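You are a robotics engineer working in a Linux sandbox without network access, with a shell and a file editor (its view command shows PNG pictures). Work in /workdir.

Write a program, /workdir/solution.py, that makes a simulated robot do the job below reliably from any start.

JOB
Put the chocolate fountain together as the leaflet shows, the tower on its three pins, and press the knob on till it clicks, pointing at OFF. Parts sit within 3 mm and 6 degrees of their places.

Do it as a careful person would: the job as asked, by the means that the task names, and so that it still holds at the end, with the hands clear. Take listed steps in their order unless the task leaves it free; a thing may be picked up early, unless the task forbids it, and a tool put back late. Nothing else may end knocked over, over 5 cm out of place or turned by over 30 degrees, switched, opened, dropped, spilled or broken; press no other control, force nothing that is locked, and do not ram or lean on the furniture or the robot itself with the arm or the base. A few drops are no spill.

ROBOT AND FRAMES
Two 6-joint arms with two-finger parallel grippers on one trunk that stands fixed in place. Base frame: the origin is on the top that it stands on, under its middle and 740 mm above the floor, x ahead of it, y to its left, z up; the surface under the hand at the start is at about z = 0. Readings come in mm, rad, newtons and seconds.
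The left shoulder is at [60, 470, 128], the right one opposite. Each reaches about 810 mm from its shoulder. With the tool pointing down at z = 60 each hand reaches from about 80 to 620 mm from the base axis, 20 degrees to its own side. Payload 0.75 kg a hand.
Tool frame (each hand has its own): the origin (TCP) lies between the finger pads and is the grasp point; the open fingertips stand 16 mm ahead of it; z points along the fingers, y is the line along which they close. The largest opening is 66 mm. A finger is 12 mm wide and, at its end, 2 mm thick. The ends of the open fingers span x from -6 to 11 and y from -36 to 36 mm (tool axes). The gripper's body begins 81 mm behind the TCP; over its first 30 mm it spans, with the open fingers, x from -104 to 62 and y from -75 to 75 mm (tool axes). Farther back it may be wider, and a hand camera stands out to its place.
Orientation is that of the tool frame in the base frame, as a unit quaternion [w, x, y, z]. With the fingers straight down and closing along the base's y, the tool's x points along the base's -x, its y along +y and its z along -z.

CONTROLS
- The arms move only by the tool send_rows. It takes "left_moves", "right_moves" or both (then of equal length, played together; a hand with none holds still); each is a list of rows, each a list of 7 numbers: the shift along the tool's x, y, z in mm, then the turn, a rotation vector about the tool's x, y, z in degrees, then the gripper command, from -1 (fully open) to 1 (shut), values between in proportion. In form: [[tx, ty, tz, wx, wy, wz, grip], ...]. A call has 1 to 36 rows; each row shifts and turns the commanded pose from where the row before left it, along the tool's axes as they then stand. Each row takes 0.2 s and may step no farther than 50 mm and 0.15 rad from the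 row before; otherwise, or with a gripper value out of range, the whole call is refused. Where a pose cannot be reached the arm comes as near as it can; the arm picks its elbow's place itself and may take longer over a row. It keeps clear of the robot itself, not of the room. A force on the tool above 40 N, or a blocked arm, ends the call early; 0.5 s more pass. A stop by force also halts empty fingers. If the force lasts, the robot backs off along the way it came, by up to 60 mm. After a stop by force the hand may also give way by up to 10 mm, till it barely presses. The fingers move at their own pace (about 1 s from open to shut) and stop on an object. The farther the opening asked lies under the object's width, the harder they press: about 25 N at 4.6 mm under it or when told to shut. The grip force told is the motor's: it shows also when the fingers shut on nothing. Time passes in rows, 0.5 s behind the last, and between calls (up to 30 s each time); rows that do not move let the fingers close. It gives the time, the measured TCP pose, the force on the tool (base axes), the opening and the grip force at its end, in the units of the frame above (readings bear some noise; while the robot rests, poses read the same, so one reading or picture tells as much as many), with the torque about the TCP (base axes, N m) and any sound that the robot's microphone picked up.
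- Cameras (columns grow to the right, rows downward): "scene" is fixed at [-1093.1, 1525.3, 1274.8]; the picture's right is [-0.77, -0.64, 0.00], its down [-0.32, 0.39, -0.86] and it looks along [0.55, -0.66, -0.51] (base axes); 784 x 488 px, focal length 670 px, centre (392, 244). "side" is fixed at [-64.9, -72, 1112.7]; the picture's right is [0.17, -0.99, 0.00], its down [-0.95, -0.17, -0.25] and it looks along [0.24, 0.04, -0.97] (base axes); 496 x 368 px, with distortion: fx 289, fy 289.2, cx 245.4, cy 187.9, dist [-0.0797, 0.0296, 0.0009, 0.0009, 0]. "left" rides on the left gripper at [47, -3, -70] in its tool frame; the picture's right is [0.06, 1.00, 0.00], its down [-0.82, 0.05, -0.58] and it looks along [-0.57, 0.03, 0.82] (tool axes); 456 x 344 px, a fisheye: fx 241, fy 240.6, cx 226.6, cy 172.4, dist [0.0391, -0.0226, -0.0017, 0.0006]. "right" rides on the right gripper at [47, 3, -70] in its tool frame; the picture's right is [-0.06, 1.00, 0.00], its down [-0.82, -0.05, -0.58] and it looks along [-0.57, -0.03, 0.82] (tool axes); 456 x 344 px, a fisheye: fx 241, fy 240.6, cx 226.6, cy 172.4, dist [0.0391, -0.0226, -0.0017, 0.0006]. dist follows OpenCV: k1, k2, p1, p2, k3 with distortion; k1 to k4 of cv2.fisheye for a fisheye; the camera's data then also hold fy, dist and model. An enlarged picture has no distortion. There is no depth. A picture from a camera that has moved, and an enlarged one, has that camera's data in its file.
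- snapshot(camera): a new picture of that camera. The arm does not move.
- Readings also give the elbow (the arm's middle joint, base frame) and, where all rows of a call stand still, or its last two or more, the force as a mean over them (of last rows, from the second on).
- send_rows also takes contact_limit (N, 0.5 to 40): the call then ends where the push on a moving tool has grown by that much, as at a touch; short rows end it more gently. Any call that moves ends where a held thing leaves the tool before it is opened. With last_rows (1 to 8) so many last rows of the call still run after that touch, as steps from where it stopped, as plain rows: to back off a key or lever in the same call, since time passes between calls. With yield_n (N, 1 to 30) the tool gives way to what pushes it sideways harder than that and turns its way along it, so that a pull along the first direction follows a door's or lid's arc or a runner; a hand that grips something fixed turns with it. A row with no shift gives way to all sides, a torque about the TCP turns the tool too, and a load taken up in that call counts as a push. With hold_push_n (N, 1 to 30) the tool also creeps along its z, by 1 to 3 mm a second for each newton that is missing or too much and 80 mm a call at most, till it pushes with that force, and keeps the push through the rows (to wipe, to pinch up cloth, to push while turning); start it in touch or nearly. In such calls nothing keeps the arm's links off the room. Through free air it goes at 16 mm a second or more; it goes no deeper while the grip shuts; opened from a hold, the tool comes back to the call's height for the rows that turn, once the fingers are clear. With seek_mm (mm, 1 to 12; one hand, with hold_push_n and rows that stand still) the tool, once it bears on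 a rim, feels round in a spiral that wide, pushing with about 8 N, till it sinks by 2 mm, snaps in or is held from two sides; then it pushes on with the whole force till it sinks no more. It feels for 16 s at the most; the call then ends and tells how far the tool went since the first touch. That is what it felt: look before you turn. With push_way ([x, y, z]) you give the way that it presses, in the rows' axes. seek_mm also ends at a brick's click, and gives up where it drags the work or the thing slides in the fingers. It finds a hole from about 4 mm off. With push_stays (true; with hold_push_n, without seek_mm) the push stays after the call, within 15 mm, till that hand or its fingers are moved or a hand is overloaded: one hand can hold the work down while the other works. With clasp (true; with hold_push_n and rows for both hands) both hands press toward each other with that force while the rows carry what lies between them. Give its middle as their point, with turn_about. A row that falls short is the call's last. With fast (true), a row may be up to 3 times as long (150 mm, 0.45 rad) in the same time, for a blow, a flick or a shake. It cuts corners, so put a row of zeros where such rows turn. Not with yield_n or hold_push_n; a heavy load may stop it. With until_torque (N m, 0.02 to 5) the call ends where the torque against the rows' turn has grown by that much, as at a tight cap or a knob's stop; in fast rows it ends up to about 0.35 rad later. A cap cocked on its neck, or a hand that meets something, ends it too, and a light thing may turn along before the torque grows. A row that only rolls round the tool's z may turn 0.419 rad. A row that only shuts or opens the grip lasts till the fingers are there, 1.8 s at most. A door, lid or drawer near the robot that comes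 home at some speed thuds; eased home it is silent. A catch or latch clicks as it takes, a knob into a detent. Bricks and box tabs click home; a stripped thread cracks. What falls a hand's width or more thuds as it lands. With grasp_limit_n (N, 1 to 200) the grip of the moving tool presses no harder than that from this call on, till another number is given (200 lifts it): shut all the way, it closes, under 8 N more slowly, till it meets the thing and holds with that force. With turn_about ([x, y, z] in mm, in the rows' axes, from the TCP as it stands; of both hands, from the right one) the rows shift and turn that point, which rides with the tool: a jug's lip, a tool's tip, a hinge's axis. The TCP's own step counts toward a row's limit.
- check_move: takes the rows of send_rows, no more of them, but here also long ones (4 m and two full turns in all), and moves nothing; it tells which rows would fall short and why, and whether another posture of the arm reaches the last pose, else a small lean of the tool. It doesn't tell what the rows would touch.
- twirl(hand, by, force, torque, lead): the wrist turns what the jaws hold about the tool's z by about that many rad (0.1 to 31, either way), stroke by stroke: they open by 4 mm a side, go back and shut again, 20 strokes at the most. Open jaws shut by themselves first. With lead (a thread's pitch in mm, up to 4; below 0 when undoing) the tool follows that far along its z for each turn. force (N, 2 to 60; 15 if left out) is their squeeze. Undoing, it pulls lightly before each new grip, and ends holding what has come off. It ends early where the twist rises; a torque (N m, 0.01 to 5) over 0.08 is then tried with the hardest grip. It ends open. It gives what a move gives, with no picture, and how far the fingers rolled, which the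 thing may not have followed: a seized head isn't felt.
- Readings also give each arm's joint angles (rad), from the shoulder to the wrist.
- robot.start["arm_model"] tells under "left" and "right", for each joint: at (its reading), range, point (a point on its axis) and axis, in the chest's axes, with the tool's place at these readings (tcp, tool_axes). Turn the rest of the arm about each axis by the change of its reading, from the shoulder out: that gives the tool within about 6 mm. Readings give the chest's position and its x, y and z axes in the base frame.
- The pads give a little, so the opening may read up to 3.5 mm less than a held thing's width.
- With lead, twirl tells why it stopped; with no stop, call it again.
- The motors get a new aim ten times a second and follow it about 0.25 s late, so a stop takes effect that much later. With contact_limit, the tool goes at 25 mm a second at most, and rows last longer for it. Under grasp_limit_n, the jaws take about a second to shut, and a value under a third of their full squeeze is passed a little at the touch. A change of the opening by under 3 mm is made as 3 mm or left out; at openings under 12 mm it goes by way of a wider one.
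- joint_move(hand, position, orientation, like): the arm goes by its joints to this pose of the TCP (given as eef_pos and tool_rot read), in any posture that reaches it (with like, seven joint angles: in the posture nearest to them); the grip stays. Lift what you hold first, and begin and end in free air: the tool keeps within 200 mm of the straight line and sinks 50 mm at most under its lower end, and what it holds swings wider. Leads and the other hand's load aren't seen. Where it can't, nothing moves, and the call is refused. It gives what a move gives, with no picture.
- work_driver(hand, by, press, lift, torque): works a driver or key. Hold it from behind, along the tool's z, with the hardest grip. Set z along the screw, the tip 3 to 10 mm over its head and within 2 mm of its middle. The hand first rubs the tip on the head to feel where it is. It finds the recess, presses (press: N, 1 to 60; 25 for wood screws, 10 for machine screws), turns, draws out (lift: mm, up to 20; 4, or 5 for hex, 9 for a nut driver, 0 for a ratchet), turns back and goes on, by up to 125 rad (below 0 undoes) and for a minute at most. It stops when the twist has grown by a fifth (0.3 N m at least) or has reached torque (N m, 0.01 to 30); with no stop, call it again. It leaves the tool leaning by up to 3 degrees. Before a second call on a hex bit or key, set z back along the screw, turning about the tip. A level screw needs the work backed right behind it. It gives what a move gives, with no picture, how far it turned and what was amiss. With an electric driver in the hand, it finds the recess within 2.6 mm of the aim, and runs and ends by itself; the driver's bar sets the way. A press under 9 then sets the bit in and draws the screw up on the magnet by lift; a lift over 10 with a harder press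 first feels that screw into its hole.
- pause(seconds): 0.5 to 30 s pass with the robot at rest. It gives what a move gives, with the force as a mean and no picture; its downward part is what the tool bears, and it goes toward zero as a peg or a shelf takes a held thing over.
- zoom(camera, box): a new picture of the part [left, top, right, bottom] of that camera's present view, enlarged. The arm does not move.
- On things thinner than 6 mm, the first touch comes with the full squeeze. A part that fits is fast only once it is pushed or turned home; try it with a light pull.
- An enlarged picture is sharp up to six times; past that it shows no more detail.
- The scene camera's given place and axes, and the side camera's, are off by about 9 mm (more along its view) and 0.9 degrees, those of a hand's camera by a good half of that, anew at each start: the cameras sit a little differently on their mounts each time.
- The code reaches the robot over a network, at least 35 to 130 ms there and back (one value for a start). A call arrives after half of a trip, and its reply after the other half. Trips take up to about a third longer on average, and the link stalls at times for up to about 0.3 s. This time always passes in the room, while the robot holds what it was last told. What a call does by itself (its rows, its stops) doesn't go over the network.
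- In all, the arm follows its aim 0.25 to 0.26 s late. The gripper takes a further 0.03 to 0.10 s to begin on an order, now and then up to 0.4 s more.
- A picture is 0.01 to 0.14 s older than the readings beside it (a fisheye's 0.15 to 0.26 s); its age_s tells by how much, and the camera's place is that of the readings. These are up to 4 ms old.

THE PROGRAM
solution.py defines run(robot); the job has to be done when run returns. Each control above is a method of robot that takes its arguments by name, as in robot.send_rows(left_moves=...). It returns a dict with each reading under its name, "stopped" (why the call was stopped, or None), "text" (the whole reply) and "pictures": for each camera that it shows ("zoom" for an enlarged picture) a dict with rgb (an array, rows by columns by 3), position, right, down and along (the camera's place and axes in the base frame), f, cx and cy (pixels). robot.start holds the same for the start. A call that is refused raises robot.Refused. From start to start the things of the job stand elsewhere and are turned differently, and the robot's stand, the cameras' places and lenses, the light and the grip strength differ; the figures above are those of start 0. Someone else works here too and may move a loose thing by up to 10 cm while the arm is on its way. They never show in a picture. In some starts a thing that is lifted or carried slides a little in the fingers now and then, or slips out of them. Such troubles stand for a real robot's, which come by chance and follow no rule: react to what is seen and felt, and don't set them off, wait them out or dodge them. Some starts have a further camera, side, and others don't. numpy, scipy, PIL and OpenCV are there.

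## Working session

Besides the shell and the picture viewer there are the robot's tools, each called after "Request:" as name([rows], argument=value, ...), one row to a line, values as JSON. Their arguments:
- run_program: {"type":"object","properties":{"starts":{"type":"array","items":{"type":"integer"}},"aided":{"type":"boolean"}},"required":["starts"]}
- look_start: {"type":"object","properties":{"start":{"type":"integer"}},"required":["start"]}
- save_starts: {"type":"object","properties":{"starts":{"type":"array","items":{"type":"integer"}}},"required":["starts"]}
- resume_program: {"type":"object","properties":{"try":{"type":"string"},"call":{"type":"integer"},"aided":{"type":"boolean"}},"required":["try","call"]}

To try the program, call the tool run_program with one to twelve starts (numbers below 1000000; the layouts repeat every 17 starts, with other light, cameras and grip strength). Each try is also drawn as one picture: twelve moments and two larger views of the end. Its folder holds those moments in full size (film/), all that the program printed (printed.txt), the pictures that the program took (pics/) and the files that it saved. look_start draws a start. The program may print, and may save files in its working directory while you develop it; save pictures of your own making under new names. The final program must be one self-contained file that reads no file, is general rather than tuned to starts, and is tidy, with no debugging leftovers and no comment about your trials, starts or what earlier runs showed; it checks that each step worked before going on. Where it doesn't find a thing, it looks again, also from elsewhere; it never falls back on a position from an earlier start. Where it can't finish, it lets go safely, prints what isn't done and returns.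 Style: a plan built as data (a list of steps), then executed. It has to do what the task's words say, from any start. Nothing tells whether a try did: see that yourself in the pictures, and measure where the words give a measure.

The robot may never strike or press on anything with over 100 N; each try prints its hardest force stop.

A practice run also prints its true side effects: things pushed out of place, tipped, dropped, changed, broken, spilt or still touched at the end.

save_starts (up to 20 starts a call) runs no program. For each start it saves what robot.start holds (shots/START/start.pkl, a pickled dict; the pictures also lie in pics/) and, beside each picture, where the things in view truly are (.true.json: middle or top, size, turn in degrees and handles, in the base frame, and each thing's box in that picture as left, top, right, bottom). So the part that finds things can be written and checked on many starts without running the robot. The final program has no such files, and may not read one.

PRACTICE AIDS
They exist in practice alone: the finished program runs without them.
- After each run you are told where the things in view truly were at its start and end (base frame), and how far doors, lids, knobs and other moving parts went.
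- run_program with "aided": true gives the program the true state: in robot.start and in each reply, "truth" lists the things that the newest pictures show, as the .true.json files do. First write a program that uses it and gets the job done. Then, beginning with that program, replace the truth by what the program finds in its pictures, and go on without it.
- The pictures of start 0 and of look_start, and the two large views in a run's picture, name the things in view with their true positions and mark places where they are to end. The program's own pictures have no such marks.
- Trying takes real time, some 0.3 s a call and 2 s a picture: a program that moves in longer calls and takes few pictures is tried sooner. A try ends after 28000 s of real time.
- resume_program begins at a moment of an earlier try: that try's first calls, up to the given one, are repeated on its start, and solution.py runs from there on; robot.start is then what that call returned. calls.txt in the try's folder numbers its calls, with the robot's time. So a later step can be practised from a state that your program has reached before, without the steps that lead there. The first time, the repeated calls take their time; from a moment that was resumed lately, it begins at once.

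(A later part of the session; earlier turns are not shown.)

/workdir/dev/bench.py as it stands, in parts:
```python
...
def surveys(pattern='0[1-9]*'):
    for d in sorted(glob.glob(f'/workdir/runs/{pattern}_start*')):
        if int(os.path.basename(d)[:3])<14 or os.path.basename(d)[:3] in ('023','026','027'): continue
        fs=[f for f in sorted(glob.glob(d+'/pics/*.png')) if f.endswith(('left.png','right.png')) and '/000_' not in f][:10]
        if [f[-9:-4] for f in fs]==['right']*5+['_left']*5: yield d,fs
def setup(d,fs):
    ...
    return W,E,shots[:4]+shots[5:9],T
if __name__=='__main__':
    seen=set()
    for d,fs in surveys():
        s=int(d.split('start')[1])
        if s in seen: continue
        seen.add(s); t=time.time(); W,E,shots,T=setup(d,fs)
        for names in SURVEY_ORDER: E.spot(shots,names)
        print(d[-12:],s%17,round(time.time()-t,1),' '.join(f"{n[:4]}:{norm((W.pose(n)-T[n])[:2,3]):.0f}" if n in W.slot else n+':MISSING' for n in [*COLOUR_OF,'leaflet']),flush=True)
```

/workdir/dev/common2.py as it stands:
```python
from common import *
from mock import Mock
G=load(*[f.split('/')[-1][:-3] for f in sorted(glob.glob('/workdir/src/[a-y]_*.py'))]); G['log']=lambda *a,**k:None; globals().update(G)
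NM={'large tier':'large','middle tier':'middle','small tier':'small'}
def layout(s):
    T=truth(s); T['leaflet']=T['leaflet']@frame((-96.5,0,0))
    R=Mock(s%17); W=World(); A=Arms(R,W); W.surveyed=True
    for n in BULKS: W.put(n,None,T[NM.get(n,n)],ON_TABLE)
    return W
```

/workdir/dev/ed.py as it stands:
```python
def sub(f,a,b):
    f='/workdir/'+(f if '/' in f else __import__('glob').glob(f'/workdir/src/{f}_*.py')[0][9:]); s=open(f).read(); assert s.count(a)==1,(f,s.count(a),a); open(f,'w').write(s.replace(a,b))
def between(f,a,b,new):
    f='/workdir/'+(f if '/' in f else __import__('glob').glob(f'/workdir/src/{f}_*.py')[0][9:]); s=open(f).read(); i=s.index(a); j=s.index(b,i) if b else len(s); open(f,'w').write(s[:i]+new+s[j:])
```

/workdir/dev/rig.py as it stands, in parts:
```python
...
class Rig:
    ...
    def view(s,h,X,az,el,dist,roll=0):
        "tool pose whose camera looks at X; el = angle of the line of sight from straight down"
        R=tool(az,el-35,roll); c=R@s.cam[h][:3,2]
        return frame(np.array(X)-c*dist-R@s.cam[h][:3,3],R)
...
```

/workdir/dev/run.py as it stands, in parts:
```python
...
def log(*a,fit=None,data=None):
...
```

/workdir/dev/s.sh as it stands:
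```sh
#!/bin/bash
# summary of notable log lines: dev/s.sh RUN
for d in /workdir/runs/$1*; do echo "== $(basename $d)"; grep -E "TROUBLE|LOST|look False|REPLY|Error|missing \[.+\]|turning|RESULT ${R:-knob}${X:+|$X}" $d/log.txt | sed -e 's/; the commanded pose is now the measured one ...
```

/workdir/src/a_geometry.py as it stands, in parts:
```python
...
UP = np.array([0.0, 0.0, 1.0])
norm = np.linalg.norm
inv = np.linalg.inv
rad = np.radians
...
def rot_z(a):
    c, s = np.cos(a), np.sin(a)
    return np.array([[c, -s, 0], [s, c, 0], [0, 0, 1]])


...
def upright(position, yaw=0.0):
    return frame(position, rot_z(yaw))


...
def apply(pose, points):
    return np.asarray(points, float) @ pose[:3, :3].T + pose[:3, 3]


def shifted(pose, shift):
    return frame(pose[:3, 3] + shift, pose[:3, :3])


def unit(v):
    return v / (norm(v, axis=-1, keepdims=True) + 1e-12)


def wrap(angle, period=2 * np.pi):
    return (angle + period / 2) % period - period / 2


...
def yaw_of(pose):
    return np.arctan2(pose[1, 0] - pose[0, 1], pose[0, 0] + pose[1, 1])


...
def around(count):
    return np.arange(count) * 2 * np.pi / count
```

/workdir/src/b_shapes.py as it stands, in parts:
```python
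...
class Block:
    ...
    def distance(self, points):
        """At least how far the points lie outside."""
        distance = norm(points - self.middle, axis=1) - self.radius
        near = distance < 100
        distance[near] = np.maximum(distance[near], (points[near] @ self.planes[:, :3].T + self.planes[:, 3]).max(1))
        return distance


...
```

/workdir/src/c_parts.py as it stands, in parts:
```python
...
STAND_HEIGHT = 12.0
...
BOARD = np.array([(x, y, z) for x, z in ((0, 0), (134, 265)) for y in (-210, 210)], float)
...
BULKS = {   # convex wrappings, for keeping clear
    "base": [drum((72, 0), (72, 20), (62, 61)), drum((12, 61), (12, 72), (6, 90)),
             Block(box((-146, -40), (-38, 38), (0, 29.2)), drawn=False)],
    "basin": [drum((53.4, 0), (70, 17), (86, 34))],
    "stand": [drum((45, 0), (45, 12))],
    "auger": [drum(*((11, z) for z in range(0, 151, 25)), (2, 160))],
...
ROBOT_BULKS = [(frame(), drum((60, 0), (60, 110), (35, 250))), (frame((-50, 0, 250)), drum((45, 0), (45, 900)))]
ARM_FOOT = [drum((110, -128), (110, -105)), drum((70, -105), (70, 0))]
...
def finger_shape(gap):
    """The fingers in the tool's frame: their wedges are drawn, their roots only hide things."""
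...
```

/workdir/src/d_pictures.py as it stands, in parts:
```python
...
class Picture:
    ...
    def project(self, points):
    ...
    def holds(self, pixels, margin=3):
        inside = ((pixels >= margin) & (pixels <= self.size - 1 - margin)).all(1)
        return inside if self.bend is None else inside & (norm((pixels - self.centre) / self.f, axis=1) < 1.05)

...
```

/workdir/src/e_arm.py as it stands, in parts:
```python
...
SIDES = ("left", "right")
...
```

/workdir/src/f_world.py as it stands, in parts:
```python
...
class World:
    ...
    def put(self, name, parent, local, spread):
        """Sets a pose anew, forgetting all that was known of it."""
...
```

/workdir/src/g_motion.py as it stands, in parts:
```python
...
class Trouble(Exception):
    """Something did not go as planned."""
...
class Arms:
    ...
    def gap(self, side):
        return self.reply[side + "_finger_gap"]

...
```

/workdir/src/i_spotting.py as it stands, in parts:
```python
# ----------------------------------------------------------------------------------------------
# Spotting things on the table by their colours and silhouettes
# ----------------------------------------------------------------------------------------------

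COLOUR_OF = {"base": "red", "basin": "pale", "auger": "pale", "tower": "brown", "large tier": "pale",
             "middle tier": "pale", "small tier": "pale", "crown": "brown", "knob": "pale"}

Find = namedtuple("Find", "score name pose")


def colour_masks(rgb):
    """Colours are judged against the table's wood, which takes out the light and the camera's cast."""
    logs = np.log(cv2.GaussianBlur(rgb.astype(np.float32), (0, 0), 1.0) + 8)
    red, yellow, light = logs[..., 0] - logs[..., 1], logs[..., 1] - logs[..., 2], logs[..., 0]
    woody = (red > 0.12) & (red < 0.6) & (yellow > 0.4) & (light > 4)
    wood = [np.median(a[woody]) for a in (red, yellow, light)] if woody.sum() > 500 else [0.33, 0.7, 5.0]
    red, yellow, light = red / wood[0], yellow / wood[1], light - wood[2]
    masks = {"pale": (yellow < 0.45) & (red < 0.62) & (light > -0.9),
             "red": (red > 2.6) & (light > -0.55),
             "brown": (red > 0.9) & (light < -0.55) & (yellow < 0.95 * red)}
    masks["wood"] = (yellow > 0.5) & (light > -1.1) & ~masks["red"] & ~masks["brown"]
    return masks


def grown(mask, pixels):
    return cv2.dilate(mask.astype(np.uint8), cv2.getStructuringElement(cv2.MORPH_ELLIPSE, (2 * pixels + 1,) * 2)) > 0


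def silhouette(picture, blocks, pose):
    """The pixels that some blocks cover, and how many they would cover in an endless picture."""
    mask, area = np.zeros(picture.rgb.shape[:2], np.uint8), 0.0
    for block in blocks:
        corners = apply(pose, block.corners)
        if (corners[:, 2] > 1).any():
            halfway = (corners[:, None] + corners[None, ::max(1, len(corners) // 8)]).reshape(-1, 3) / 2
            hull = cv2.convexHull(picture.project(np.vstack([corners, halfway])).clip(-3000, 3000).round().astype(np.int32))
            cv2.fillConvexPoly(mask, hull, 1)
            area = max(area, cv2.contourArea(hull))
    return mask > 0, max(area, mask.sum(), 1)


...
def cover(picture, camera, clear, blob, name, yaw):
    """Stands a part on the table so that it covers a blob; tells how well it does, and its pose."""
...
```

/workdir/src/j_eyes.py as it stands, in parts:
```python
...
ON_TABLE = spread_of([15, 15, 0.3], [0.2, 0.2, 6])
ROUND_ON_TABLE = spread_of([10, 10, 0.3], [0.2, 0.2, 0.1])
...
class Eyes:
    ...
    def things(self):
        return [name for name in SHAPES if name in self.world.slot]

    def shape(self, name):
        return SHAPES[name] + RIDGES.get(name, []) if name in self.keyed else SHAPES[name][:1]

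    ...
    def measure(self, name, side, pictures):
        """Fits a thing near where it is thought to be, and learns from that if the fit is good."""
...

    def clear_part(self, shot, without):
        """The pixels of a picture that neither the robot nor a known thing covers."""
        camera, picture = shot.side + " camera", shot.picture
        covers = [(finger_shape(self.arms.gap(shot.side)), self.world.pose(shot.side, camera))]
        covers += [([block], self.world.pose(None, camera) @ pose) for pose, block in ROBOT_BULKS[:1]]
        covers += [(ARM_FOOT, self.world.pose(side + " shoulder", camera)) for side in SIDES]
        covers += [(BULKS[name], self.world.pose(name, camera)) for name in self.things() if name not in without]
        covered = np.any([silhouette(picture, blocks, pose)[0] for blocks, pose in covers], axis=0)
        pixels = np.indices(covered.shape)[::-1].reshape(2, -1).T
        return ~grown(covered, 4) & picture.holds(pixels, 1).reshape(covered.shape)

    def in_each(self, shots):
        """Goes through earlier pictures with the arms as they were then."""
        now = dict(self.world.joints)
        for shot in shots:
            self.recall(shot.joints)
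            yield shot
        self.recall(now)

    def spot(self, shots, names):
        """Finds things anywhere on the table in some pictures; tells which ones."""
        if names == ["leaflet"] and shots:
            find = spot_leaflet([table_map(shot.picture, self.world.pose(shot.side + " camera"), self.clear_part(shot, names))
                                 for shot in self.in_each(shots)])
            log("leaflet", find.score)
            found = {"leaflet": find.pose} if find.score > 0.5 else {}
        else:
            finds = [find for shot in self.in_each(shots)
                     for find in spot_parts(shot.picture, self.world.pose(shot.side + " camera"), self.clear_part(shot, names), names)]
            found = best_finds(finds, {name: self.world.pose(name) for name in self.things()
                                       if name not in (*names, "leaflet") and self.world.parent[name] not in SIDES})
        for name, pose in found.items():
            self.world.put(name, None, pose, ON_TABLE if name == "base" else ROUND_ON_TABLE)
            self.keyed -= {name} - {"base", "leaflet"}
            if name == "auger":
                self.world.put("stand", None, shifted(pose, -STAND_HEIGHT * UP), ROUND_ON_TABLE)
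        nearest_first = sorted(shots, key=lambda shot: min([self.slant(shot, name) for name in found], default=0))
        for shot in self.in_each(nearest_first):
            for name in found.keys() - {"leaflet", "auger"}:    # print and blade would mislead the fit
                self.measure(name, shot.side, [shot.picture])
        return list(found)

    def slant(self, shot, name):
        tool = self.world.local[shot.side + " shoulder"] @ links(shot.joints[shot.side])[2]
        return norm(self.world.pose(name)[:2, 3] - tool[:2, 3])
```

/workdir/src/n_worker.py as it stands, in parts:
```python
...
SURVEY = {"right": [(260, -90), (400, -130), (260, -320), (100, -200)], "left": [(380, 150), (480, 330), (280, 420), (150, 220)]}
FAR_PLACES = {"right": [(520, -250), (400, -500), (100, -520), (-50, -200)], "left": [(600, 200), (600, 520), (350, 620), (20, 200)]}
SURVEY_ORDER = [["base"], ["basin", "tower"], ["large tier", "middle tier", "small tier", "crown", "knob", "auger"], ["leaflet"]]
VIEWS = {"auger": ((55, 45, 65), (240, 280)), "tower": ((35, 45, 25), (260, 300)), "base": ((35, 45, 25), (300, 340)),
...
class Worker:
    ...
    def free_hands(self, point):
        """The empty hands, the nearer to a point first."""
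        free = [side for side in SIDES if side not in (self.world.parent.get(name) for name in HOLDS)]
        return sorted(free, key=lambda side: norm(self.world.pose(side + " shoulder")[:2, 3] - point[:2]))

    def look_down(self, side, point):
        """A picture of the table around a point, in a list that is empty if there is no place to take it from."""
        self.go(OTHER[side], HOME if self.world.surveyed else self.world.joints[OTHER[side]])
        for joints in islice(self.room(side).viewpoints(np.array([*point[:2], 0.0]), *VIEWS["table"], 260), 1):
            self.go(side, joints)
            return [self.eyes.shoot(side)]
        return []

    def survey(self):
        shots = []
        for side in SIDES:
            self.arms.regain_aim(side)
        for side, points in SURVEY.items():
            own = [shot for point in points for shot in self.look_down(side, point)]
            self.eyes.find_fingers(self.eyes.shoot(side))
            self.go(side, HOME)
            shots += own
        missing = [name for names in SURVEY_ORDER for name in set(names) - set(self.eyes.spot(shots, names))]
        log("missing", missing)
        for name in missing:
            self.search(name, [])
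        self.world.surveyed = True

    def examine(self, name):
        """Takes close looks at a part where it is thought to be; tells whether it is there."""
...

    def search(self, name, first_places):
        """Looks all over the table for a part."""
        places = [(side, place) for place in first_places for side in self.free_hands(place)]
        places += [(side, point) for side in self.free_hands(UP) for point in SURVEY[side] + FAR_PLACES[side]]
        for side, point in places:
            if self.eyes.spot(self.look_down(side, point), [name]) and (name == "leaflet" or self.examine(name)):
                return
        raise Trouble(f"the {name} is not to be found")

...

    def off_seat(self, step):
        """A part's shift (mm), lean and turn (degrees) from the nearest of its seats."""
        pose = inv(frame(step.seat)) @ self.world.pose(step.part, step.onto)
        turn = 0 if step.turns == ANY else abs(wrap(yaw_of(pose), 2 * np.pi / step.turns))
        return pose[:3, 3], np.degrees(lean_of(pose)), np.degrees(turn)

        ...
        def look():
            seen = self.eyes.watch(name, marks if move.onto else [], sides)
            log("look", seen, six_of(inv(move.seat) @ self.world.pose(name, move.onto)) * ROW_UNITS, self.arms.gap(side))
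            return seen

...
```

```bash
cd /workdir/dev; python - <<'E'
from ed import *
old=open('../src/i_spotting.py').read()
new='''# ----------------------------------------------------------------------------------------------
# Spotting things: each cell of the table is scored by how well a thing standing there fits the pictures
# ----------------------------------------------------------------------------------------------

CELL = 6.0
CELLS = np.mgrid[-100:850:CELL, -750:750:CELL, 0:1].transpose(1, 2, 3, 0)[:, :, 0]
GOOD_SCORE = 0.42

# How a standing part looks from afar: its colour, its radii at some heights, and how vague that outline is.
Look = namedtuple("Look", "colour rings blur")
LOOKS = {
    "base": Look("red", [(72, 14), (62, 57)], 7),
    "basin": Look("pale", [(54, 0), (86, 34)], 5),
    "auger": Look("pale", [(9, z) for z in range(22, 170, 18)], 8),
    "tower": Look("brown", [(40, 2), *((27 - z / 15, z) for z in range(46, 170, 15))], 7),
    "large tier": Look("pale", [(62, 0), (25, 38)], 5),
    "middle tier": Look("pale", [(50, 0), (22, 34)], 5),
    "small tier": Look("pale", [(39, 0), (19, 30)], 5),
    "crown": Look("brown", [(19, 0), (29, 28)], 5),
    "knob": Look("pale", [(15, 0), (15, 17)], 5),
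}


def ramp(values, low, high):
    return np.clip((values - low) / (high - low), 0, 1).astype(np.float32)


def grown(image, pixels):
    return cv2.dilate(image.astype(np.float32), cv2.getStructuringElement(cv2.MORPH_ELLIPSE, (2 * pixels + 1,) * 2))


def colours(rgb):
    """How much the pixels have of each colour, judged against the table's wood, which takes out light and cast."""
    logs = np.log(cv2.GaussianBlur(rgb.astype(np.float32), (0, 0), 1.0) + 8)
    red, yellow, light = logs[..., 0] - logs[..., 1], logs[..., 1] - logs[..., 2], logs[..., 0]
    woody = (red > 0.12) & (red < 0.6) & (yellow > 0.4) & (light > 4)
    wood = [np.median(a[woody]) for a in (red, yellow, light)] if woody.sum() > 500 else [0.33, 0.7, 5.0]
    red, yellow, light = red / wood[0], yellow / wood[1], light - wood[2]
    pale, body = ramp((red + 2 * yellow) / 3, 0.9, 0.1) * ramp(light, -1.2, -0.7), ramp(red - yellow, 0.5, 1.5) * ramp(light, -1.3, -0.7)
    return {"pale": pale, "red": np.maximum(body, pale * grown(body, 12)),      # the red base has a pale top
            "brown": ramp(light, -0.25, -0.9) * ramp(red, 0.3, 0.9) * ramp(yellow - red, 0.3, -0.1),
            "wood": ramp(yellow, 0.35, 0.6) * ramp(light, -1.2, -0.9) * ramp(red - yellow, 1, 0.5)}


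def silhouette(picture, blocks, pose):
    mask = np.zeros(picture.rgb.shape[:2], np.uint8)
    for block in blocks:
        corners = apply(pose, block.corners)
        if (corners[:, 2] > 1).any():
            halfway = (corners[:, None] + corners[None, ::max(1, len(corners) // 8)]).reshape(-1, 3) / 2
            pixels = picture.project(np.vstack([corners, halfway])).clip(-3000, 3000)
            cv2.fillConvexPoly(mask, cv2.convexHull(pixels.round().astype(np.int32)), 1)
    return mask


def outline(look, sights):
    """Points of a part's outline and their normals, by side (each has its opposite), line of sight and number."""
    radii, heights = np.transpose(look.rings)
    flanks = np.arange(1, len(radii) - 1)
    turns = np.concatenate([around(16)[:8], 0 * flanks])[:, None]
    across = unit(np.cross(sights, UP))[:, None]
    normals = np.cos(turns) * across + np.sin(turns) * np.cross(across, sights[:, None])
    normals = np.array([normals, -normals])
    ring = (norm(normals[..., :2], axis=-1, keepdims=True) * radii + normals[..., 2:] * heights).argmax(-1)
    ring[..., 8:] = flanks
    return unit(normals * [1, 1, 0]) * radii[ring, None] + heights[ring, None] * UP, normals


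class View:
    """A picture of the table with its camera's pose; only its clear pixels count."""

    def __init__(self, picture, camera, covered):
        self.picture, self.camera, self.colours = picture, camera, colours(picture.rgb)
        pixels = np.indices(covered.shape)[::-1].reshape(2, -1).T
        self.clear = (1 - grown(covered, 4)) * picture.holds(pixels, 1).reshape(covered.shape)

    def read(self, points, image):
        """An image's values at points of the base frame, and whether they are clear."""
        pixels = self.picture.project(apply(inv(self.camera), points.reshape(-1, 3))).clip(0, self.picture.size - 1)
        u, v = pixels.round().astype(int).T
        return image[v, u].reshape(points.shape[:-1]), self.clear[v, u].reshape(points.shape[:-1])

    def scores(self, look):
        """By cell: the contrast along the outline of a part standing there, and the weight of that finding."""
        colour, middles = self.colours[look.colour], CELLS + np.mean(look.rings, axis=0)[1] * UP
        near, shown = self.read(middles, grown(colour, 14))
        tried, scores = (near > 0.3) & (shown > 0), np.zeros_like(shown)
        edges, normals = outline(look, unit(middles[tried] - self.camera[:3, 3]))
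        inner, inner_clear = self.read(CELLS[tried][:, None] + edges - look.blur * normals, colour)
        outer, outer_clear = self.read(CELLS[tried][:, None] + edges + look.blur * normals, colour)
        seen = inner_clear * outer_clear
        contrast = np.where(seen, np.clip((inner - outer) / 0.4, -1, 1), 1)
        contrast = 0.3 * contrast + 0.7 * np.minimum(contrast, contrast[::-1])
        scores[tried] = (seen * contrast).sum((0, 2)) / (seen.sum((0, 2)) + 1e-6)
        shown[tried] = seen.mean((0, 2)) ** 2
        return scores, shown * np.minimum(1, 450 / norm(middles - self.camera[:3, 3], axis=-1)) ** 2


def spot_part(views, name, free):
    """The score and pose at the free cell on which the views agree best; each of them may be off by a few cells."""
    findings = [view.scores(LOOKS[name]) for view in views]
    agreed = free * sum(grown(scores * weight, 3) for scores, weight in findings) / sum((grown(weight, 3) for _, weight in findings), 0.3)
    near = norm(CELLS - CELLS.reshape(-1, 3)[agreed.argmax()], axis=-1) < 6 * CELL
    sharp = cv2.GaussianBlur(sum(scores.clip(0) ** 2 * weight for scores, weight in findings), (0, 0), 1.5)
    place = np.average(CELLS[near], 0, sharp[near] ** 4 + 1e-12)
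    return agreed.max(), upright(place + STAND_HEIGHT * (name == "auger") * UP, panel_turn(views, place) if name == "base" else 0)


def panel_turn(views, place):
    """The turn of the base, by where its red panel sticks out."""
    yaws = around(120)
    points = np.array([apply(upright(place, yaw), np.mgrid[-140:-89:10, -30:31:10, 25:26].reshape(3, -1).T) for yaw in yaws])
    red, clear = np.transpose([view.read(points, view.colours["red"]) for view in views], (1, 2, 0, 3))
    return yaws[((red * clear).sum((1, 2)) / (clear.sum((1, 2)) + 20)).argmax()]


def spot_leaflet(views):
    """The leaflet's foot: a pale strip of its width where no picture shows wood, with wood before and beside it."""
    wood, pale = (np.max([np.prod(view.read(CELLS, view.colours[colour]), axis=0) for view in views], axis=0) for colour in ("wood", "pale"))
    bare = wood - pale * (1 - wood)
    half = BOARD[:, 1].max()
    offsets = np.mgrid[-45:46, -45:46].transpose(1, 2, 0) * CELL
    options = []
    for yaw in rad(np.arange(-45, 46, 3)):
        x, y = (offsets @ rot_z(yaw)[:2, :2]).transpose(2, 0, 1)
        strip, within, beside = (x > 0) & (x < 40), np.abs(y) < half, (np.abs(y) > half) & (np.abs(y) < half + 30)
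        zones = [(-1, strip & within), (1, (x < 0) & (x > -30) & within), (0.5, strip & beside),
                 (-0.5, strip & within & (np.abs(y) > half - 30))]
        scores = cv2.filter2D(bare, -1, sum(weight * zone / zone.sum() for weight, zone in zones).astype(np.float32)) / 3
        options.append((scores.max(), upright(CELLS.reshape(-1, 3)[scores.argmax()], yaw)))
    return max(options, key=lambda option: option[0])


def footprint(name):
    return norm(BULKS[name][0].corners[:, :2], axis=1).max()
'''
open('../src/i_spotting.py','w').write(new)
between('j','    def clear_part','    def in_each','''    def view(self, shot, name):
        """A picture to look for a thing in, without what the robot and the other known things cover."""
        camera = shot.side + " camera"
        covers = [(finger_shape(self.arms.gap(shot.side)), self.world.pose(shot.side, camera))]
        covers += [([block], self.world.pose(None, camera) @ pose) for pose, block in ROBOT_BULKS[:1]]
        covers += [(ARM_FOOT, self.world.pose(side + " shoulder", camera)) for side in SIDES]
        covers += [(BULKS[other], self.world.pose(other, camera)) for other in self.things() if other != name]
        return View(shot.picture, self.world.pose(camera), np.any([silhouette(shot.picture, *cover) for cover in covers], axis=0))

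    def free_cells(self, name, ruled_out):
        """The cells where a part has room beside the other things, and which are not near a place ruled out."""
        cells = CELLS.reshape(-1, 3) + 5 * UP
        distances = [block.distance(apply(self.world.pose(None, other), cells)) - 0.7 * footprint(name)
                     for other in self.things() if other != name and not self.world.parent[other] for block in BULKS[other]]
        distances += [norm(cells - place, axis=1) - 40 for place in (0 * UP, *ruled_out)]
        return np.min(distances, axis=0).reshape(CELLS.shape[:2]) > 0

''')
between('j','    def spot(self','    def slant','''    def spot(self, shots, name, ruled_out=()):
        """Looks for a thing anywhere on the table in some pictures; tells whether it was found."""
        views = [self.view(shot, name) for shot in self.in_each(shots)]
        score, pose = spot_leaflet(views) if name == "leaflet" else spot_part(views, name, self.free_cells(name, ruled_out))
        log("spot", name, score, pose[:3, 3])
        if score < GOOD_SCORE:
            return False
        self.world.put(name, None, pose, ON_TABLE if name == "base" else ROUND_ON_TABLE)
        self.keyed -= {name} - {"base", "leaflet"}
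        if name == "auger":
            self.world.put("stand", None, shifted(pose, -STAND_HEIGHT * UP), ROUND_ON_TABLE)
        elif name != "leaflet":     # print and blade would mislead the fit
            for shot in self.in_each(sorted(shots, key=lambda shot: self.slant(shot, name))):
                self.measure(name, shot.side, [shot.picture])
        return True

''')
sub('n','SURVEY_ORDER = [["base"], ["basin", "tower"], ["large tier", "middle tier", "small tier", "crown", "knob", "auger"], ["leaflet"]]','SURVEY_ORDER = ["basin", "tower", "base", "leaflet", "large tier", "middle tier", "small tier", "crown", "auger", "knob"]')
s=open('bench.py').read()
s=s[:s.index("if __name__")]+'''if __name__=='__main__':
    seen=set(); LOG=[]; G['log']=lambda *a,**k: LOG.append(a); sp=G['spot_part']; EX={}
    def spy(views,name,free):
        sc,pose=sp(views,name,free); EX[name]=(sc,sp(views,name,free&(norm(CELLS-pose[:3,3]*[1,1,0],axis=-1)>60))[0],norm((pose-T[name])[:2,3]),np.degrees(wrap(yaw_of(pose)-yaw_of(T[name])))); return sc,pose
    G['spot_part']=spy
    for d,fs in surveys(os.environ.get('R','0[1-9]*')):
        s=int(d.split('start')[1])
        if s in seen or (len(sys.argv)>1 and str(s) not in sys.argv): continue
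        seen.add(s); t=time.time(); W,E,shots,T=setup(d,fs); LOG.clear()
        for n in SURVEY_ORDER: E.spot(shots,n)
        ls=[l[2] for l in LOG if l[0]=='spot' and l[1]=='leaflet'][0]
        print(s,s%17,' '.join(f"{n[:3]} {EX[n][0]*100:.0f}/{EX[n][1]*100:.0f} {EX[n][2]:.0f}>"+(f"{norm((W.pose(n)-T[n])[:2,3]):.0f}" if n in W.slot else 'MISSING') for n in LOOKS),f"yaw {EX['base'][3]:.0f} leaf {ls*100:.0f} {norm((W.pose('leaflet')-T['leaflet'])[:2,3]):.0f}",flush=True)
'''
open('bench.py','w').write(s)
E
grep -n "def wrap" -A2 ../src/a_geometry.py; timeout 570 python bench.py 204 205 211 212 215 233 301 304 309 310 311
```

```text
89:def wrap(angle, period=2 * np.pi):
90-    return (angle + period / 2) % period - period / 2
91-
204 0 bas 62/28 6>2 bas 62/22 2>3 aug 80/31 3>3 tow 80/37 8>2 lar 69/23 5>4 mid 84/15 4>3 sma 87/16 3>3 cro 75/22 3>4 kno 84/26 3>2 yaw -3 leaf 88 5
212 8 bas 64/24 5>5 bas 74/21 24>2 aug 94/32 6>6 tow 78/27 17>5 lar 78/31 7>6 mid 89/33 7>6 sma 71/19 7>9 cro 68/20 9>8 kno 67/26 4>4 yaw 0 leaf 88 10
205 1 bas 54/31 4>4 bas 63/26 23>4 aug 88/35 8>8 tow 75/22 5>3 lar 65/19 4>4 mid 90/21 4>4 sma 75/18 4>5 cro 67/22 5>3 kno 60/25 7>7 yaw 0 leaf 92 5
211 7 bas 63/31 5>11 bas 60/19 31>9 aug 75/40 8>8 tow 91/26 8>11 lar 80/28 11>12 mid 81/22 13>14 sma 87/20 13>14 cro 69/22 14>15 kno 78/32 10>9 yaw 0 leaf 99 14
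215 11 bas 59/30 3>3 bas 67/22 9>3 aug 83/36 1>1 tow 88/35 7>4 lar 78/27 4>3 mid 89/24 5>5 sma 86/25 3>2 cro 71/23 5>5 kno 86/32 2>2 yaw 0 leaf 94 9
233 12 bas 60/29 7>3 bas 69/25 14>1 aug 77/26 5>5 tow 78/38 13>4 lar 71/19 3>3 mid 79/18 4>5 sma 71/22 3>4 cro 87/18 5>5 kno 80/29 2>1 yaw -3 leaf 93 12
301 12 bas 65/32 1>4 bas 66/23 13>1 aug 77/33 6>6 tow 80/29 5>5 lar 76/28 4>5 mid 86/20 4>6 sma 86/19 4>4 cro 73/14 6>7 kno 79/30 2>2 yaw 0 leaf 97 12
304 15 bas 55/30 12>4 bas 61/21 47>5 aug 70/26 11>11 tow 70/28 16>4 lar 74/23 6>4 mid 61/17 4>5 sma 85/17 4>2 cro 83/25 4>5 kno 83/29 3>4 yaw 0 leaf 98 4
309 3 bas 62/34 1>2 bas 61/20 4>2 aug 91/29 5>5 tow 84/32 11>3 lar 65/30 3>1 mid 89/27 2>3 sma 62/26 5>1 cro 60/17 6>1 kno 57/21 4>2 yaw 0 leaf 94 6
310 4 bas 64/26 4>2 bas 69/21 18>2 aug 70/32 2>2 tow 64/20 7>4 lar 86/25 0>1 mid 84/21 2>3 sma 85/19 2>2 cro 78/26 3>3 kno 87/26 5>3 yaw 0 leaf 91 6
311 5 bas 60/30 6>2 bas 63/26 25>2 aug 86/35 4>4 tow 85/30 8>3 lar 76/17 3>2 mid 89/19 2>1 sma 91/18 3>2 cro 68/18 2>0 kno 87/27 4>3 yaw -3 leaf 86 2
```

```bash
cd /workdir/dev; (timeout 570 python bench.py > /tmp/o1.txt &) ; sleep 3; python - <<'E'
from ed import *
sub('n','["basin", "tower", "base", "leaflet"','["base", "basin", "tower", "leaflet"')
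E
timeout 560 python bench.py > /tmp/o2.txt; sleep 5; python - <<'E'
import re,numpy as np
for f in('/tmp/o1.txt','/tmp/o2.txt'):
    L=open(f).read().splitlines(); print(f,len(L),sum('MISS' in l for l in L))
    A=np.array([[list(map(float,m)) for m in re.findall(r'(\d+)/(\d+) (\d+)>(\d+)',l)] for l in L if 'MISS' not in l])
    print(' min',A[:,:,0].min(0),'\n maxfalse',A[:,:,1].max(0),'\n maxerr',A[:,:,2].max(0),'\n final',A[:,:,3].max(0),A[:,:,3].mean(0).round(1))
    print([l.split('yaw')[1] for l in L]); print([l for l in L if 'MISS' in l])
E
```

```text
/tmp/o1.txt 26 0
 min [54. 54. 70. 55. 54. 61. 71. 55. 52.] 
 maxfalse [33. 27. 65. 42. 39. 33. 26. 30. 33.] 
 maxerr [16. 47. 11. 18. 11. 13. 13. 14. 10.] 
 final [11.  9. 11. 11. 12. 14. 14. 15.  9.] [3.3 3.  5.1 4.  3.5 4.4 3.7 4.4 3.1]
[' -3 leaf 88 5', ' 0 leaf 86 7', ' 0 leaf 88 10', ' 0 leaf 92 5', ' 0 leaf 96 6', ' 0 leaf 90 2', ' 0 leaf 97 8', ' 0 leaf 99 14', ' 0 leaf 92 2', ' 0 leaf 93 5', ' 0 leaf 94 9', ' 0 leaf 90 6', ' 3 leaf 92 6', ' -3 leaf 93 12', ' 0 leaf 83 11', ' 0 leaf 95 4', ' -3 leaf 96 2', ' 0 leaf 88 5', ' 3 leaf 95 6', ' 0 leaf 94 9', ' 0 leaf 97 12', ' 0 leaf 86 6', ' 0 leaf 97 4', ' 0 leaf 98 4', ' 0 leaf 91 5', ' -3 leaf 91 5']
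[]
/tmp/o2.txt 25 1
 min [42. 66. 70. 58. 54. 63. 71. 58. 52.] 
 maxfalse [34. 30. 64. 42. 38. 27. 26. 30. 34.] 
 maxerr [36. 11. 10. 10. 11. 12. 12. 14.  9.] 
 final [11.  8. 10. 10. 12. 14. 13. 14.  9.] [3.9 3.5 5.4 4.8 3.5 4.8 3.5 4.4 3.6]
[' 0 leaf 89 5', ' -3 leaf 84 7', ' 9 leaf 88 10', ' 3 leaf 92 4', ' 3 leaf 94 6', ' 0 leaf 90 8', ' 3 leaf 97 8', ' -6 leaf 99 14', ' -3 leaf 90 2', ' 0 leaf 92 6', ' 3 leaf 92 9', ' 0 leaf 90 3', ' -9 leaf 92 6', ' 6 leaf 95 12', ' -6 leaf 83 11', ' 0 leaf 95 10', ' 6 leaf 96 2', ' 0 leaf 87 5', ' -6 leaf 94 6', ' 0 leaf 93 9', ' 6 leaf 98 12', ' -9 leaf 86 5', ' 3 leaf 97 4', ' 6 leaf 98 6', ' 0 leaf 90 5']
['212 8 bas 41/24 21>MISSING bas 74/21 24>3 aug 93/30 7>7 tow 78/27 17>7 lar 81/36 6>7 mid 88/33 8>6 sma 74/18 7>10 cro 67/20 9>8 kno 67/25 4>4 yaw 9 leaf 88 10']
```

```bash
cd /workdir/dev; grep -n "aug [0-9]*/[4-9]" /tmp/o1.txt | cut -c1-120; python - <<'E'
from ed import *
sub('n','["base", "basin", "tower", "leaflet"','["basin", "tower", "base", "leaflet"')
sub('n','''        missing = [name for names in SURVEY_ORDER for name in set(names) - set(self.eyes.spot(shots, names))]
        log("missing", missing)
        for name in missing:
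            self.search(name, [])
''','''        missing = [name for name in SURVEY_ORDER if not self.eyes.spot(shots, name)]
        log("missing", missing)
        for name in missing:
            self.search(name, earlier_shots=shots)
''')
between('n','    def search(self','    def off_seat','''    def search(self, name, first_places=(), earlier_shots=()):
        """Looks all over the table for a thing, and closely wherever it seems to be, at ever fainter signs."""
        places = [(side, place) for place in first_places for side in self.free_hands(place)]
        places += [(side, point) for points in (FAR_PLACES, SURVEY) for side in self.free_hands(UP) for point in points[side]]
        shots, ruled_out = list(earlier_shots), []
        for side, point in places:
            shots += self.look_down(side, point)
            if shots and self.eyes.spot(shots, name, GOOD_SCORE * 0.98 ** len(shots), ruled_out):
                if name == "leaflet" or self.examine(name):
                    return
                ruled_out.append(self.world.pose(name)[:3, 3])
        raise Trouble(f"the {name} is not to be found")

    def find(self, name):
        if name in self.unsure and not self.examine(name):
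            self.search(name, [self.world.pose(name)[:3, 3]])

''')
sub('j','def spot(self, shots, name, ruled_out=()):','def spot(self, shots, name, least_score=GOOD_SCORE, ruled_out=()):')
sub('j','if score < GOOD_SCORE:','if score < least_score:')
E
cd ..; X=. W=170 dev/s.sh 029_start302 | grep -v "measure\|calm\|look True\|at gate\|STATE" | head -60
```

```text
7:210 6 bas 62/30 4>2 bas 58/21 16>3 aug 85/54 3>3 tow 78/27 8>5 lar 86/39 3>3 mid 87/20 5>6 sma 86/25 2>3 cro 68/19 6>7
8:211 7 bas 63/31 5>11 bas 60/19 31>9 aug 75/40 8>8 tow 91/26 8>11 lar 80/28 11>12 mid 81/22 13>14 sma 87/20 13>14 cro 6
10:214 10 bas 58/26 3>2 bas 70/18 17>4 aug 87/65 2>2 tow 84/42 8>4 lar 66/22 3>1 mid 91/22 2>4 sma 77/22 1>1 cro 82/28 4
15:234 13 bas 62/31 7>5 bas 58/21 39>3 aug 73/58 6>6 tow 80/31 9>6 lar 54/39 4>3 mid 69/19 7>6 sma 77/21 6>5 cro 68/23 9
20:300 11 bas 61/26 1>4 bas 67/27 9>4 aug 86/55 1>1 tow 66/33 3>4 lar 87/29 3>4 mid 86/22 5>6 sma 88/23 2>4 cro 76/17 8>
22:302 13 bas 63/28 2>3 bas 58/21 37>2 aug 78/61 4>4 tow 61/34 4>4 lar 58/35 1>4 mid 73/25 5>4 sma 87/19 3>5 cro 71/30 7
23:303 14 bas 57/29 8>2 bas 69/25 14>3 aug 91/43 8>8 tow 67/23 4>3 lar 56/19 5>4 mid 76/22 3>3 sma 77/20 5>5 cro 60/22 5
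26:306 0 bas 63/29 5>3 bas 68/21 3>3 aug 77/41 5>5 tow 85/32 12>3 lar 81/23 5>5 mid 91/17 4>4 sma 91/18 4>4 cro 79/20 3>
== 029_start302
11 fingers right 0.90 [ 2.66 -2.5  -3.88  0.14 -0.08 -0.22]
21 fingers left 0.89 [-1.51  0.35 -2.28 -0.16  0.11  0.32]
22 leaflet 0.87
22 missing []
26 turn basin [0.12 0.4  0.61 0.61 0.62 0.25 0.1  0.09 0.08 0.08 0.08 0.08] 90 #3
26 move basin left 0.73 base [ 0.   0.  61.8] [ 0.15 -0.09 -0.98]
36 gap basin 58.80 59.10
37  { 8 (left hand): the held thing left the tool'}
37 TROUBLE the left arm stopped short: stopped in row 8 (left hand): the held thing left the tool
39 LOST basin [320.73 409.14  30.42] 0.00
43 turn basin [0.14 0.58 0.57 0.54 0.58 0.35 0.11 0.09 0.08 0.06 0.09 0.14] 87 #9
43 move basin left 0.71 base [ 0.   0.  61.8] [ 0.15 -0.1  -0.98]
48 TROUBLE the basin is not where it was
59 turn basin [0.15 0.49 0.61 0.61 0.57 0.39 0.17 0.17 0.09 0.09 0.09 0.08] 104 #17
59 move basin left 0.66 base [ 0.   0.  61.8] [ 0.15 -0.1  -0.98]
67 gap basin 58.80 59.10
93 RESULT basin [-0.69  0.28 -0.15] 0.16 0.27
96 turn auger [0.72 0.72 0.53 0.49 0.49 0.52 0.54 0.53 0.44 0.35 0.36 0.38 0.34 0.31 0.3  0.3  0.34 0.47 0.48 0.54 0.5  0.43 0.5  0.53] 239 #43
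96 move auger left 0.06 base [ 0.  0. 72.] [ 0.28 -0.19 -0.94]
104 gap auger 19.90 21.00
121 RESULT auger [-0.02 -0.02  0.33] 0.36 0.02
124 turn tower [0.9  0.   0.27 0.34 0.23 0.22 0.23 0.34 0.23 0.41 0.91 0.91] 16 #66
124 move tower left 0.74 basin [ 0.   0.  11.9] [ 0.29 -0.41 -0.87]
132 gap tower 29.80 30.70
162 SLID tower 0.75 0.82 1.20 [ 2.32  1.6  -0.31  0.61 -0.93  0.01]
167 RESULT tower [ 0.42  0.25 -0.22] 0.30 0.68
167 move large tier left 1.53 tower [ 0.   0.  38.1] [-0.49 -0.41 -0.77]
178 gap large tier 50.20 51.00
201 SLID large tier 0.69 0.82 32.95 [ 1.74  1.69 -0.03  3.02 -3.09  0.01]
209 RESULT large tier [-0.36 -0.26  0.06] 0.29 0.00
209 move middle tier left 0.97 tower [ 0.  0. 80.] [-0.   -0.57 -0.82]
221 gap middle tier 43.20 45.00
251 RESULT middle tier [0.71 0.04 0.17] 0.06 0.00
251 move small tier left 2.46 tower [  0.   0. 118.] [ 0.12 -0.7  -0.71]
261 gap small tier 36.90 39.00
268 SLID small tier 0.78 0.81 20.89 [-0.18  1.13 -2.91  1.66  0.3  -0.01]
285 RESULT small tier [ 0.27  0.2  -0.05] 0.18 0.00
285 move crown left 2.43 tower [  0.   0. 154.] [ 0.38 -0.66 -0.64]
297 gap crown 55.40 58.00
319 RESULT crown [ 0.47 -0.09 -0.19] 0.13 0.00
322 turn knob [0.12 0.15 0.08 0.16 0.28 0.94 0.97 0.97 0.96 0.92 0.32 0.15 0.17 0.1  0.13 0.14 0.15 0.13 0.09 0.1  0.11 0.11 0.08 0.07 0.06 0.06 0.07 0.03 0.03 0.04 0.03 
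322 move knob left 3.57 base [-112.1    0.    30.3] [ 0.    0.26 -0.97]
332 gap knob 27.00 28.60
349  {'heard': 'snap'}
353 RESULT knob [-0.02 -0.28 -0.43] 2.15 0.55
355 inspect [[-0.3, 1.1, 0.0, 0.7, 0.3], [0.0, 0.0, 0.3, 0.5, 0.2], [0.5, -0.5, -0.0, 0.4, 0.4], [-0.5, -0.4, -0.1, 0.1, 0.0], [0.4, -0.3, -0.1, 0.3, 0.0], [0.2, 0.1, 0.0
```

```bash
cd /workdir; awk '$1>=37 && $1<=62' runs/029_start302/log.txt | cut -c1-150 | grep -v "False 0.00" | head -40; grep -h "^[0-9]* turn" runs/02[4-9]*/log.txt | python -c "
import sys,re,numpy as np,collections
D=collections.defaultdict(list)
for l in sys.stdin:
    m=re.match(r'\d+ turn (\w+) \[([^\]]*)',l); v=np.array(m[2].split(),float); D[m[1]].append(v.max())
for k,v in D.items(): print(k,len(v),np.sort(v)[:12])
"; grep -H "RESULT auger" runs/029*/log.txt | cut -c6-100
```

```text
37 REPLY send_rows {'stopped': 'stopped in row 8 (left hand): the held thing left the tool; the commanded pose is now the measured one'}
37 TROUBLE the left arm stopped short: stopped in row 8 (left hand): the held thing left the tool; the commanded pose is now the measured one
39 LOST basin [320.73 409.14  30.42] 0.00
43 . measure basin left True 0.92 461 0.10 [-1.77 -0.33  1.81 -0.13 -0.2   0.01] #8
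43 turn basin [0.14 0.58 0.57 0.54 0.58 0.35 0.11 0.09 0.08 0.06 0.09 0.14] 87 #9
43 . measure basin left True 0.86 566 0.10 [-0.03  0.15  0.32 -0.01  0.03  0.15] #10
43 move basin left 0.71 base [ 0.   0.  61.8] [ 0.15 -0.1  -0.98]
46 . measure basin left True 0.84 379 0.90 [ 0.51 -0.01 -0.58 -0.02 -0.14  0.4 ] #11
48 measure basin left False 0.15 460 2.10 [-1.09 -0.55  0.02 -0.29  0.08 -0.16] #12
48 TROUBLE the basin is not where it was
53 measure basin left False 0.13 560 7.60 [ 3.26 -0.84  1.35 -0.17 -0.22 -0.09] #13
55 measure basin left False 0.15 567 2.10 [-0.76 -2.16 -0.48 -0.4  -0.01 -0.  ] #14
57 . measure basin left True 0.69 185 0.40 [ 0.07  0.01  0.79  0.03 -0.16 -0.  ] #15
59 . measure basin left True 0.89 461 3.40 [-0.4  -0.81  2.25 -0.08 -0.17 -0.01] #16
59 turn basin [0.15 0.49 0.61 0.61 0.57 0.39 0.17 0.17 0.09 0.09 0.09 0.08] 104 #17
59 . measure basin left True 0.84 570 1.60 [-0.47  0.1   1.16 -0.07 -0.01 -0.06] #18
59 move basin left 0.66 base [ 0.   0.  61.8] [ 0.15 -0.1  -0.98]
62 . measure basin left True 0.86 380 1.10 [ 0.88  0.42  0.69  0.01 -0.09 -0.3 ] #19
029_start300/log.txt:98 RESULT auger [0.35 0.33 0.22] 0.14 1.81
029_start301/log.txt:106 RESULT auger [-0.03  0.11  0.  ] 0.19 0.03
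029_start302/log.txt:121 RESULT auger [-0.02 -0.02  0.33] 0.36 0.02
029_start303/log.txt:94 RESULT auger [ 0.12 -0.18  0.2 ] 0.25 1.50
029_start304/log.txt:98 RESULT auger [0.27 0.15 0.2 ] 0.30 1.21
029_start305/log.txt:91 RESULT auger [-0.31  0.11  0.26] 0.34 1.67
029_start306/log.txt:94 RESULT auger [0.06 0.32 0.19] 0.26 1.36
029_start307/log.txt:96 RESULT auger [0.43 0.02 0.12] 0.20 0.75
029_start308/log.txt:91 RESULT auger [ 0.18 -0.04  0.28] 0.26 1.49
029_start311/log.txt:96 RESULT auger [0.34 0.2  0.19] 0.26 0.47Traceback (most recent call last):
  File "<string>", line 5, in <module>
    m=re.match(r'\d+ turn (\w+) \[([^\]]*)',l); v=np.array(m[2].split(),float); D[m[1]].append(v.max())
                                                           ~^^^
TypeError: 'NoneType' object is not subscriptable
```

```bash
cd /workdir; grep -h "^[0-9]* turn " runs/02[4-9]*/log.txt | python -c "
import sys,re,numpy as np,collections
D=collections.defaultdict(list)
for l in sys.stdin:
    m=re.match(r'\d+ turn (\w+) \[([^\]]*)',l)
    if m: v=np.array(m[2].split(),float); D[m[1]].append(v.max())
for k,v in D.items(): print(k,len(v),np.sort(v)[:14])
"; grep -h " measure " runs/02[4-9]*/log.txt | awk '$1>24' | python -c "
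import sys,re,numpy as np,collections
D=collections.defaultdict(list)
for l in sys.stdin:
    m=re.search(r'measure ([a-z ]+?) (left|right) (True|False) ([\d.]+) (\d+)',l)
    if m and int(m[5])>=20: D[m[1]].append(float(m[4]))
for k,v in D.items(): print(k,len(v),np.percentile(v,[0,1,3,10,50]).round(2))
"; cat src/e_arm.py | sed -n 1,86p | grep -n "def \|^[A-Z]"
```

```text
basin 30 [0.47 0.52 0.52 0.56 0.56 0.57 0.58 0.58 0.58 0.58 0.58 0.58 0.59 0.59]
auger 25 [0.62 0.63 0.64 0.65 0.67 0.7  0.71 0.71 0.71 0.72 0.72 0.72 0.72 0.73]
tower 25 [0.51 0.52 0.57 0.57 0.63 0.67 0.7  0.71 0.72 0.74 0.74 0.75 0.77 0.77]
knob 28 [0.85 0.87 0.91 0.92 0.92 0.93 0.93 0.93 0.93 0.93 0.93 0.93 0.93 0.94]
basin 701 [0.12 0.18 0.61 0.66 0.77]
base 647 [0.41 0.47 0.52 0.59 0.77]
auger 327 [0.62 0.63 0.64 0.68 0.74]
tower 1271 [0.31 0.56 0.65 0.72 0.8 ]
large tier 660 [0.59 0.66 0.69 0.72 0.8 ]
middle tier 674 [0.63 0.68 0.71 0.76 0.84]
small tier 624 [0.06 0.12 0.7  0.76 0.84]
crown 385 [0.49 0.51 0.54 0.56 0.62]
knob 546 [0.06 0.5  0.54 0.59 0.66]
5:SIDES = ("left", "right")
6:OTHER = {"left": "right", "right": "left"}
7:UPPER_ARM, FOREARM, HAND = np.array([60.0, 0.0, 300.0]), 299.7, 199.7
8:JOINTS_LOW = np.array([-1.31, -1.2, 0.45, -2.5, 0.2, -2.9])     # clear of stops, body and singular postures
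9:JOINTS_HIGH = np.array([1.31, 1.17, 2.85, 2.5, 2.13, 2.9])
10:BACKWARD_LOW = np.array([-1.31, -1.2, 0.45, -0.5, -1.2, -2.9])  # the same with the wrist bent backward
11:BACKWARD_HIGH = np.array([1.31, 1.17, 2.85, 0.5, -0.2, 2.9])
12:JOINT_LEVERS = np.array([450.0, 450.0, 400.0, 150.0, 200.0, 60.0])
13:FULLY_OPEN = 65.9
16:def links(joints):
29:def solve_joints(tool):
45:def limits(joints):
49:def leeway(joints):
55:def strain(joints):
61:def pointing(azimuth, tilt):
66:def finger_balls(gap):
75:HAND_BALLS = np.array([*((0, y, -100, 23) for y in range(-57, 58, 19)), (48, 0, -82, 20), (30, 0, -98, 20),
80:def arm_balls(shoulder, joints, tool_balls):
```

```bash
cd /workdir; grep -H "^[0-9]* turn \(tower\|basin\)" runs/02[4-9]*/log.txt | python -c "
import sys,re,numpy as np
for l in sys.stdin:
    m=re.search(r'turn (\w+) \[([^\]]*)',l); v=np.array(m[2].split(),float)
    if v.max()<(0.68 if m[1]=='tower' else 0.55): print(l[5:].strip())
"; grep -H "^[0-9]* turn auger" runs/029*/log.txt | cut -c6-180
```

```text
024_start208/log.txt:130 turn tower [0.   0.   0.15 0.   0.25 0.28 0.55 0.57 0.22 0.12 0.1  0.14] 15 #52
024_start214/log.txt:26 turn basin [0.45 0.44 0.4  0.18 0.03 0.02 0.02 0.02 0.04 0.06 0.2  0.47] 87 #3
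024_start214/log.txt:103 turn tower [0.1  0.08 0.1  0.22 0.18 0.24 0.55 0.57 0.54 0.21 0.1  0.13] 15 #54
025_start224/log.txt:114 turn tower [0.18 0.19 0.21 0.31 0.49 0.51 0.25 0.   0.1  0.   0.14 0.  ] 16 #60
028_start234/log.txt:102 turn tower [0.26 0.   0.   0.14 0.15 0.26 0.26 0.   0.17 0.   0.63 0.62] 16 #52
028_start235/log.txt:26 turn basin [0.49 0.08 0.04 0.03 0.03 0.03 0.03 0.15 0.37 0.5  0.52 0.5 ] 104 #3
028_start236/log.txt:98 turn tower [0.19 0.12 0.25 0.21 0.   0.28 0.64 0.67 0.66 0.65 0.   0.22] 16 #52
028_start241/log.txt:98 turn tower [0.19 0.   0.27 0.27 0.52 0.44 0.3  0.23 0.23 0.3  0.   0.19] 15 #52
029_start301/log.txt:33 turn basin [0.45 0.52 0.47 0.47 0.09 0.05 0.06 0.06 0.05 0.06 0.11 0.44] 86 #2
029_start300/log.txt:64 turn auger [0.52 0.69 0.75 0.54 0.52 0.5  0.5  0.56 0.47 0.46 0.44 0.3  0.3  0.3  0.42 0.34 0.34 0.45 0.48 0.53 0.55 0.51 0.52 0.5 ] 241 #29
029_start301/log.txt:74 turn auger [0.73 0.72 0.55 0.46 0.49 0.48 0.52 0.48 0.47 0.37 0.33 0.32 0.33 0.41 0.31 0.34 0.33 0.45 0.51 0.53 0.5  0.48 0.52 0.52] 236 #28
029_start302/log.txt:96 turn auger [0.72 0.72 0.53 0.49 0.49 0.52 0.54 0.53 0.44 0.35 0.36 0.38 0.34 0.31 0.3  0.3  0.34 0.47 0.48 0.54 0.5  0.43 0.5  0.53] 239 #43
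029_start303/log.txt:69 turn auger [0.56 0.74 0.68 0.49 0.53 0.46 0.51 0.56 0.52 0.4  0.36 0.37 0.36 0.43 0.33 0.34 0.35 0.35 0.49 0.48 0.52 0.48 0.53 0.5 ] 234 #29
029_start304/log.txt:67 turn auger [0.53 0.73 0.7  0.53 0.51 0.47 0.51 0.58 0.54 0.39 0.33 0.29 0.4  0.38 0.36 0.33 0.35 0.35 0.47 0.55 0.54 0.53 0.51 0.48] 240 #29
029_start305/log.txt:65 turn auger [0.64 0.46 0.43 0.41 0.41 0.49 0.47 0.36 0.29 0.29 0.29 0.33 0.32 0.33 0.33 0.31 0.4  0.53 0.56 0.47 0.47 0.44 0.5  0.62] 217 #29
029_start306/log.txt:65 turn auger [0.73 0.59 0.49 0.46 0.49 0.55 0.55 0.47 0.35 0.29 0.33 0.3  0.43 0.34 0.34 0.33 0.42 0.46 0.52 0.54 0.5  0.5  0.53 0.67] 229 #29
029_start307/log.txt:67 turn auger [0.72 0.55 0.49 0.46 0.5  0.56 0.45 0.54 0.44 0.3  0.36 0.32 0.52 0.33 0.32 0.29 0.39 0.43 0.49 0.58 0.5  0.49 0.54 0.63] 236 #29
029_start308/log.txt:65 turn auger [0.45 0.42 0.42 0.46 0.47 0.47 0.39 0.27 0.25 0.3  0.3  0.38 0.31 0.32 0.39 0.4  0.49 0.5  0.43 0.41 0.43 0.42 0.75 0.74] 207 #29
029_start311/log.txt:67 turn auger [0.53 0.74 0.51 0.48 0.45 0.45 0.54 0.44 0.42 0.32 0.28 0.25 0.26 0.33 0.31 0.31 0.37 0.4  0.54 0.55 0.48 0.48 0.48 0.47] 227 #29
```

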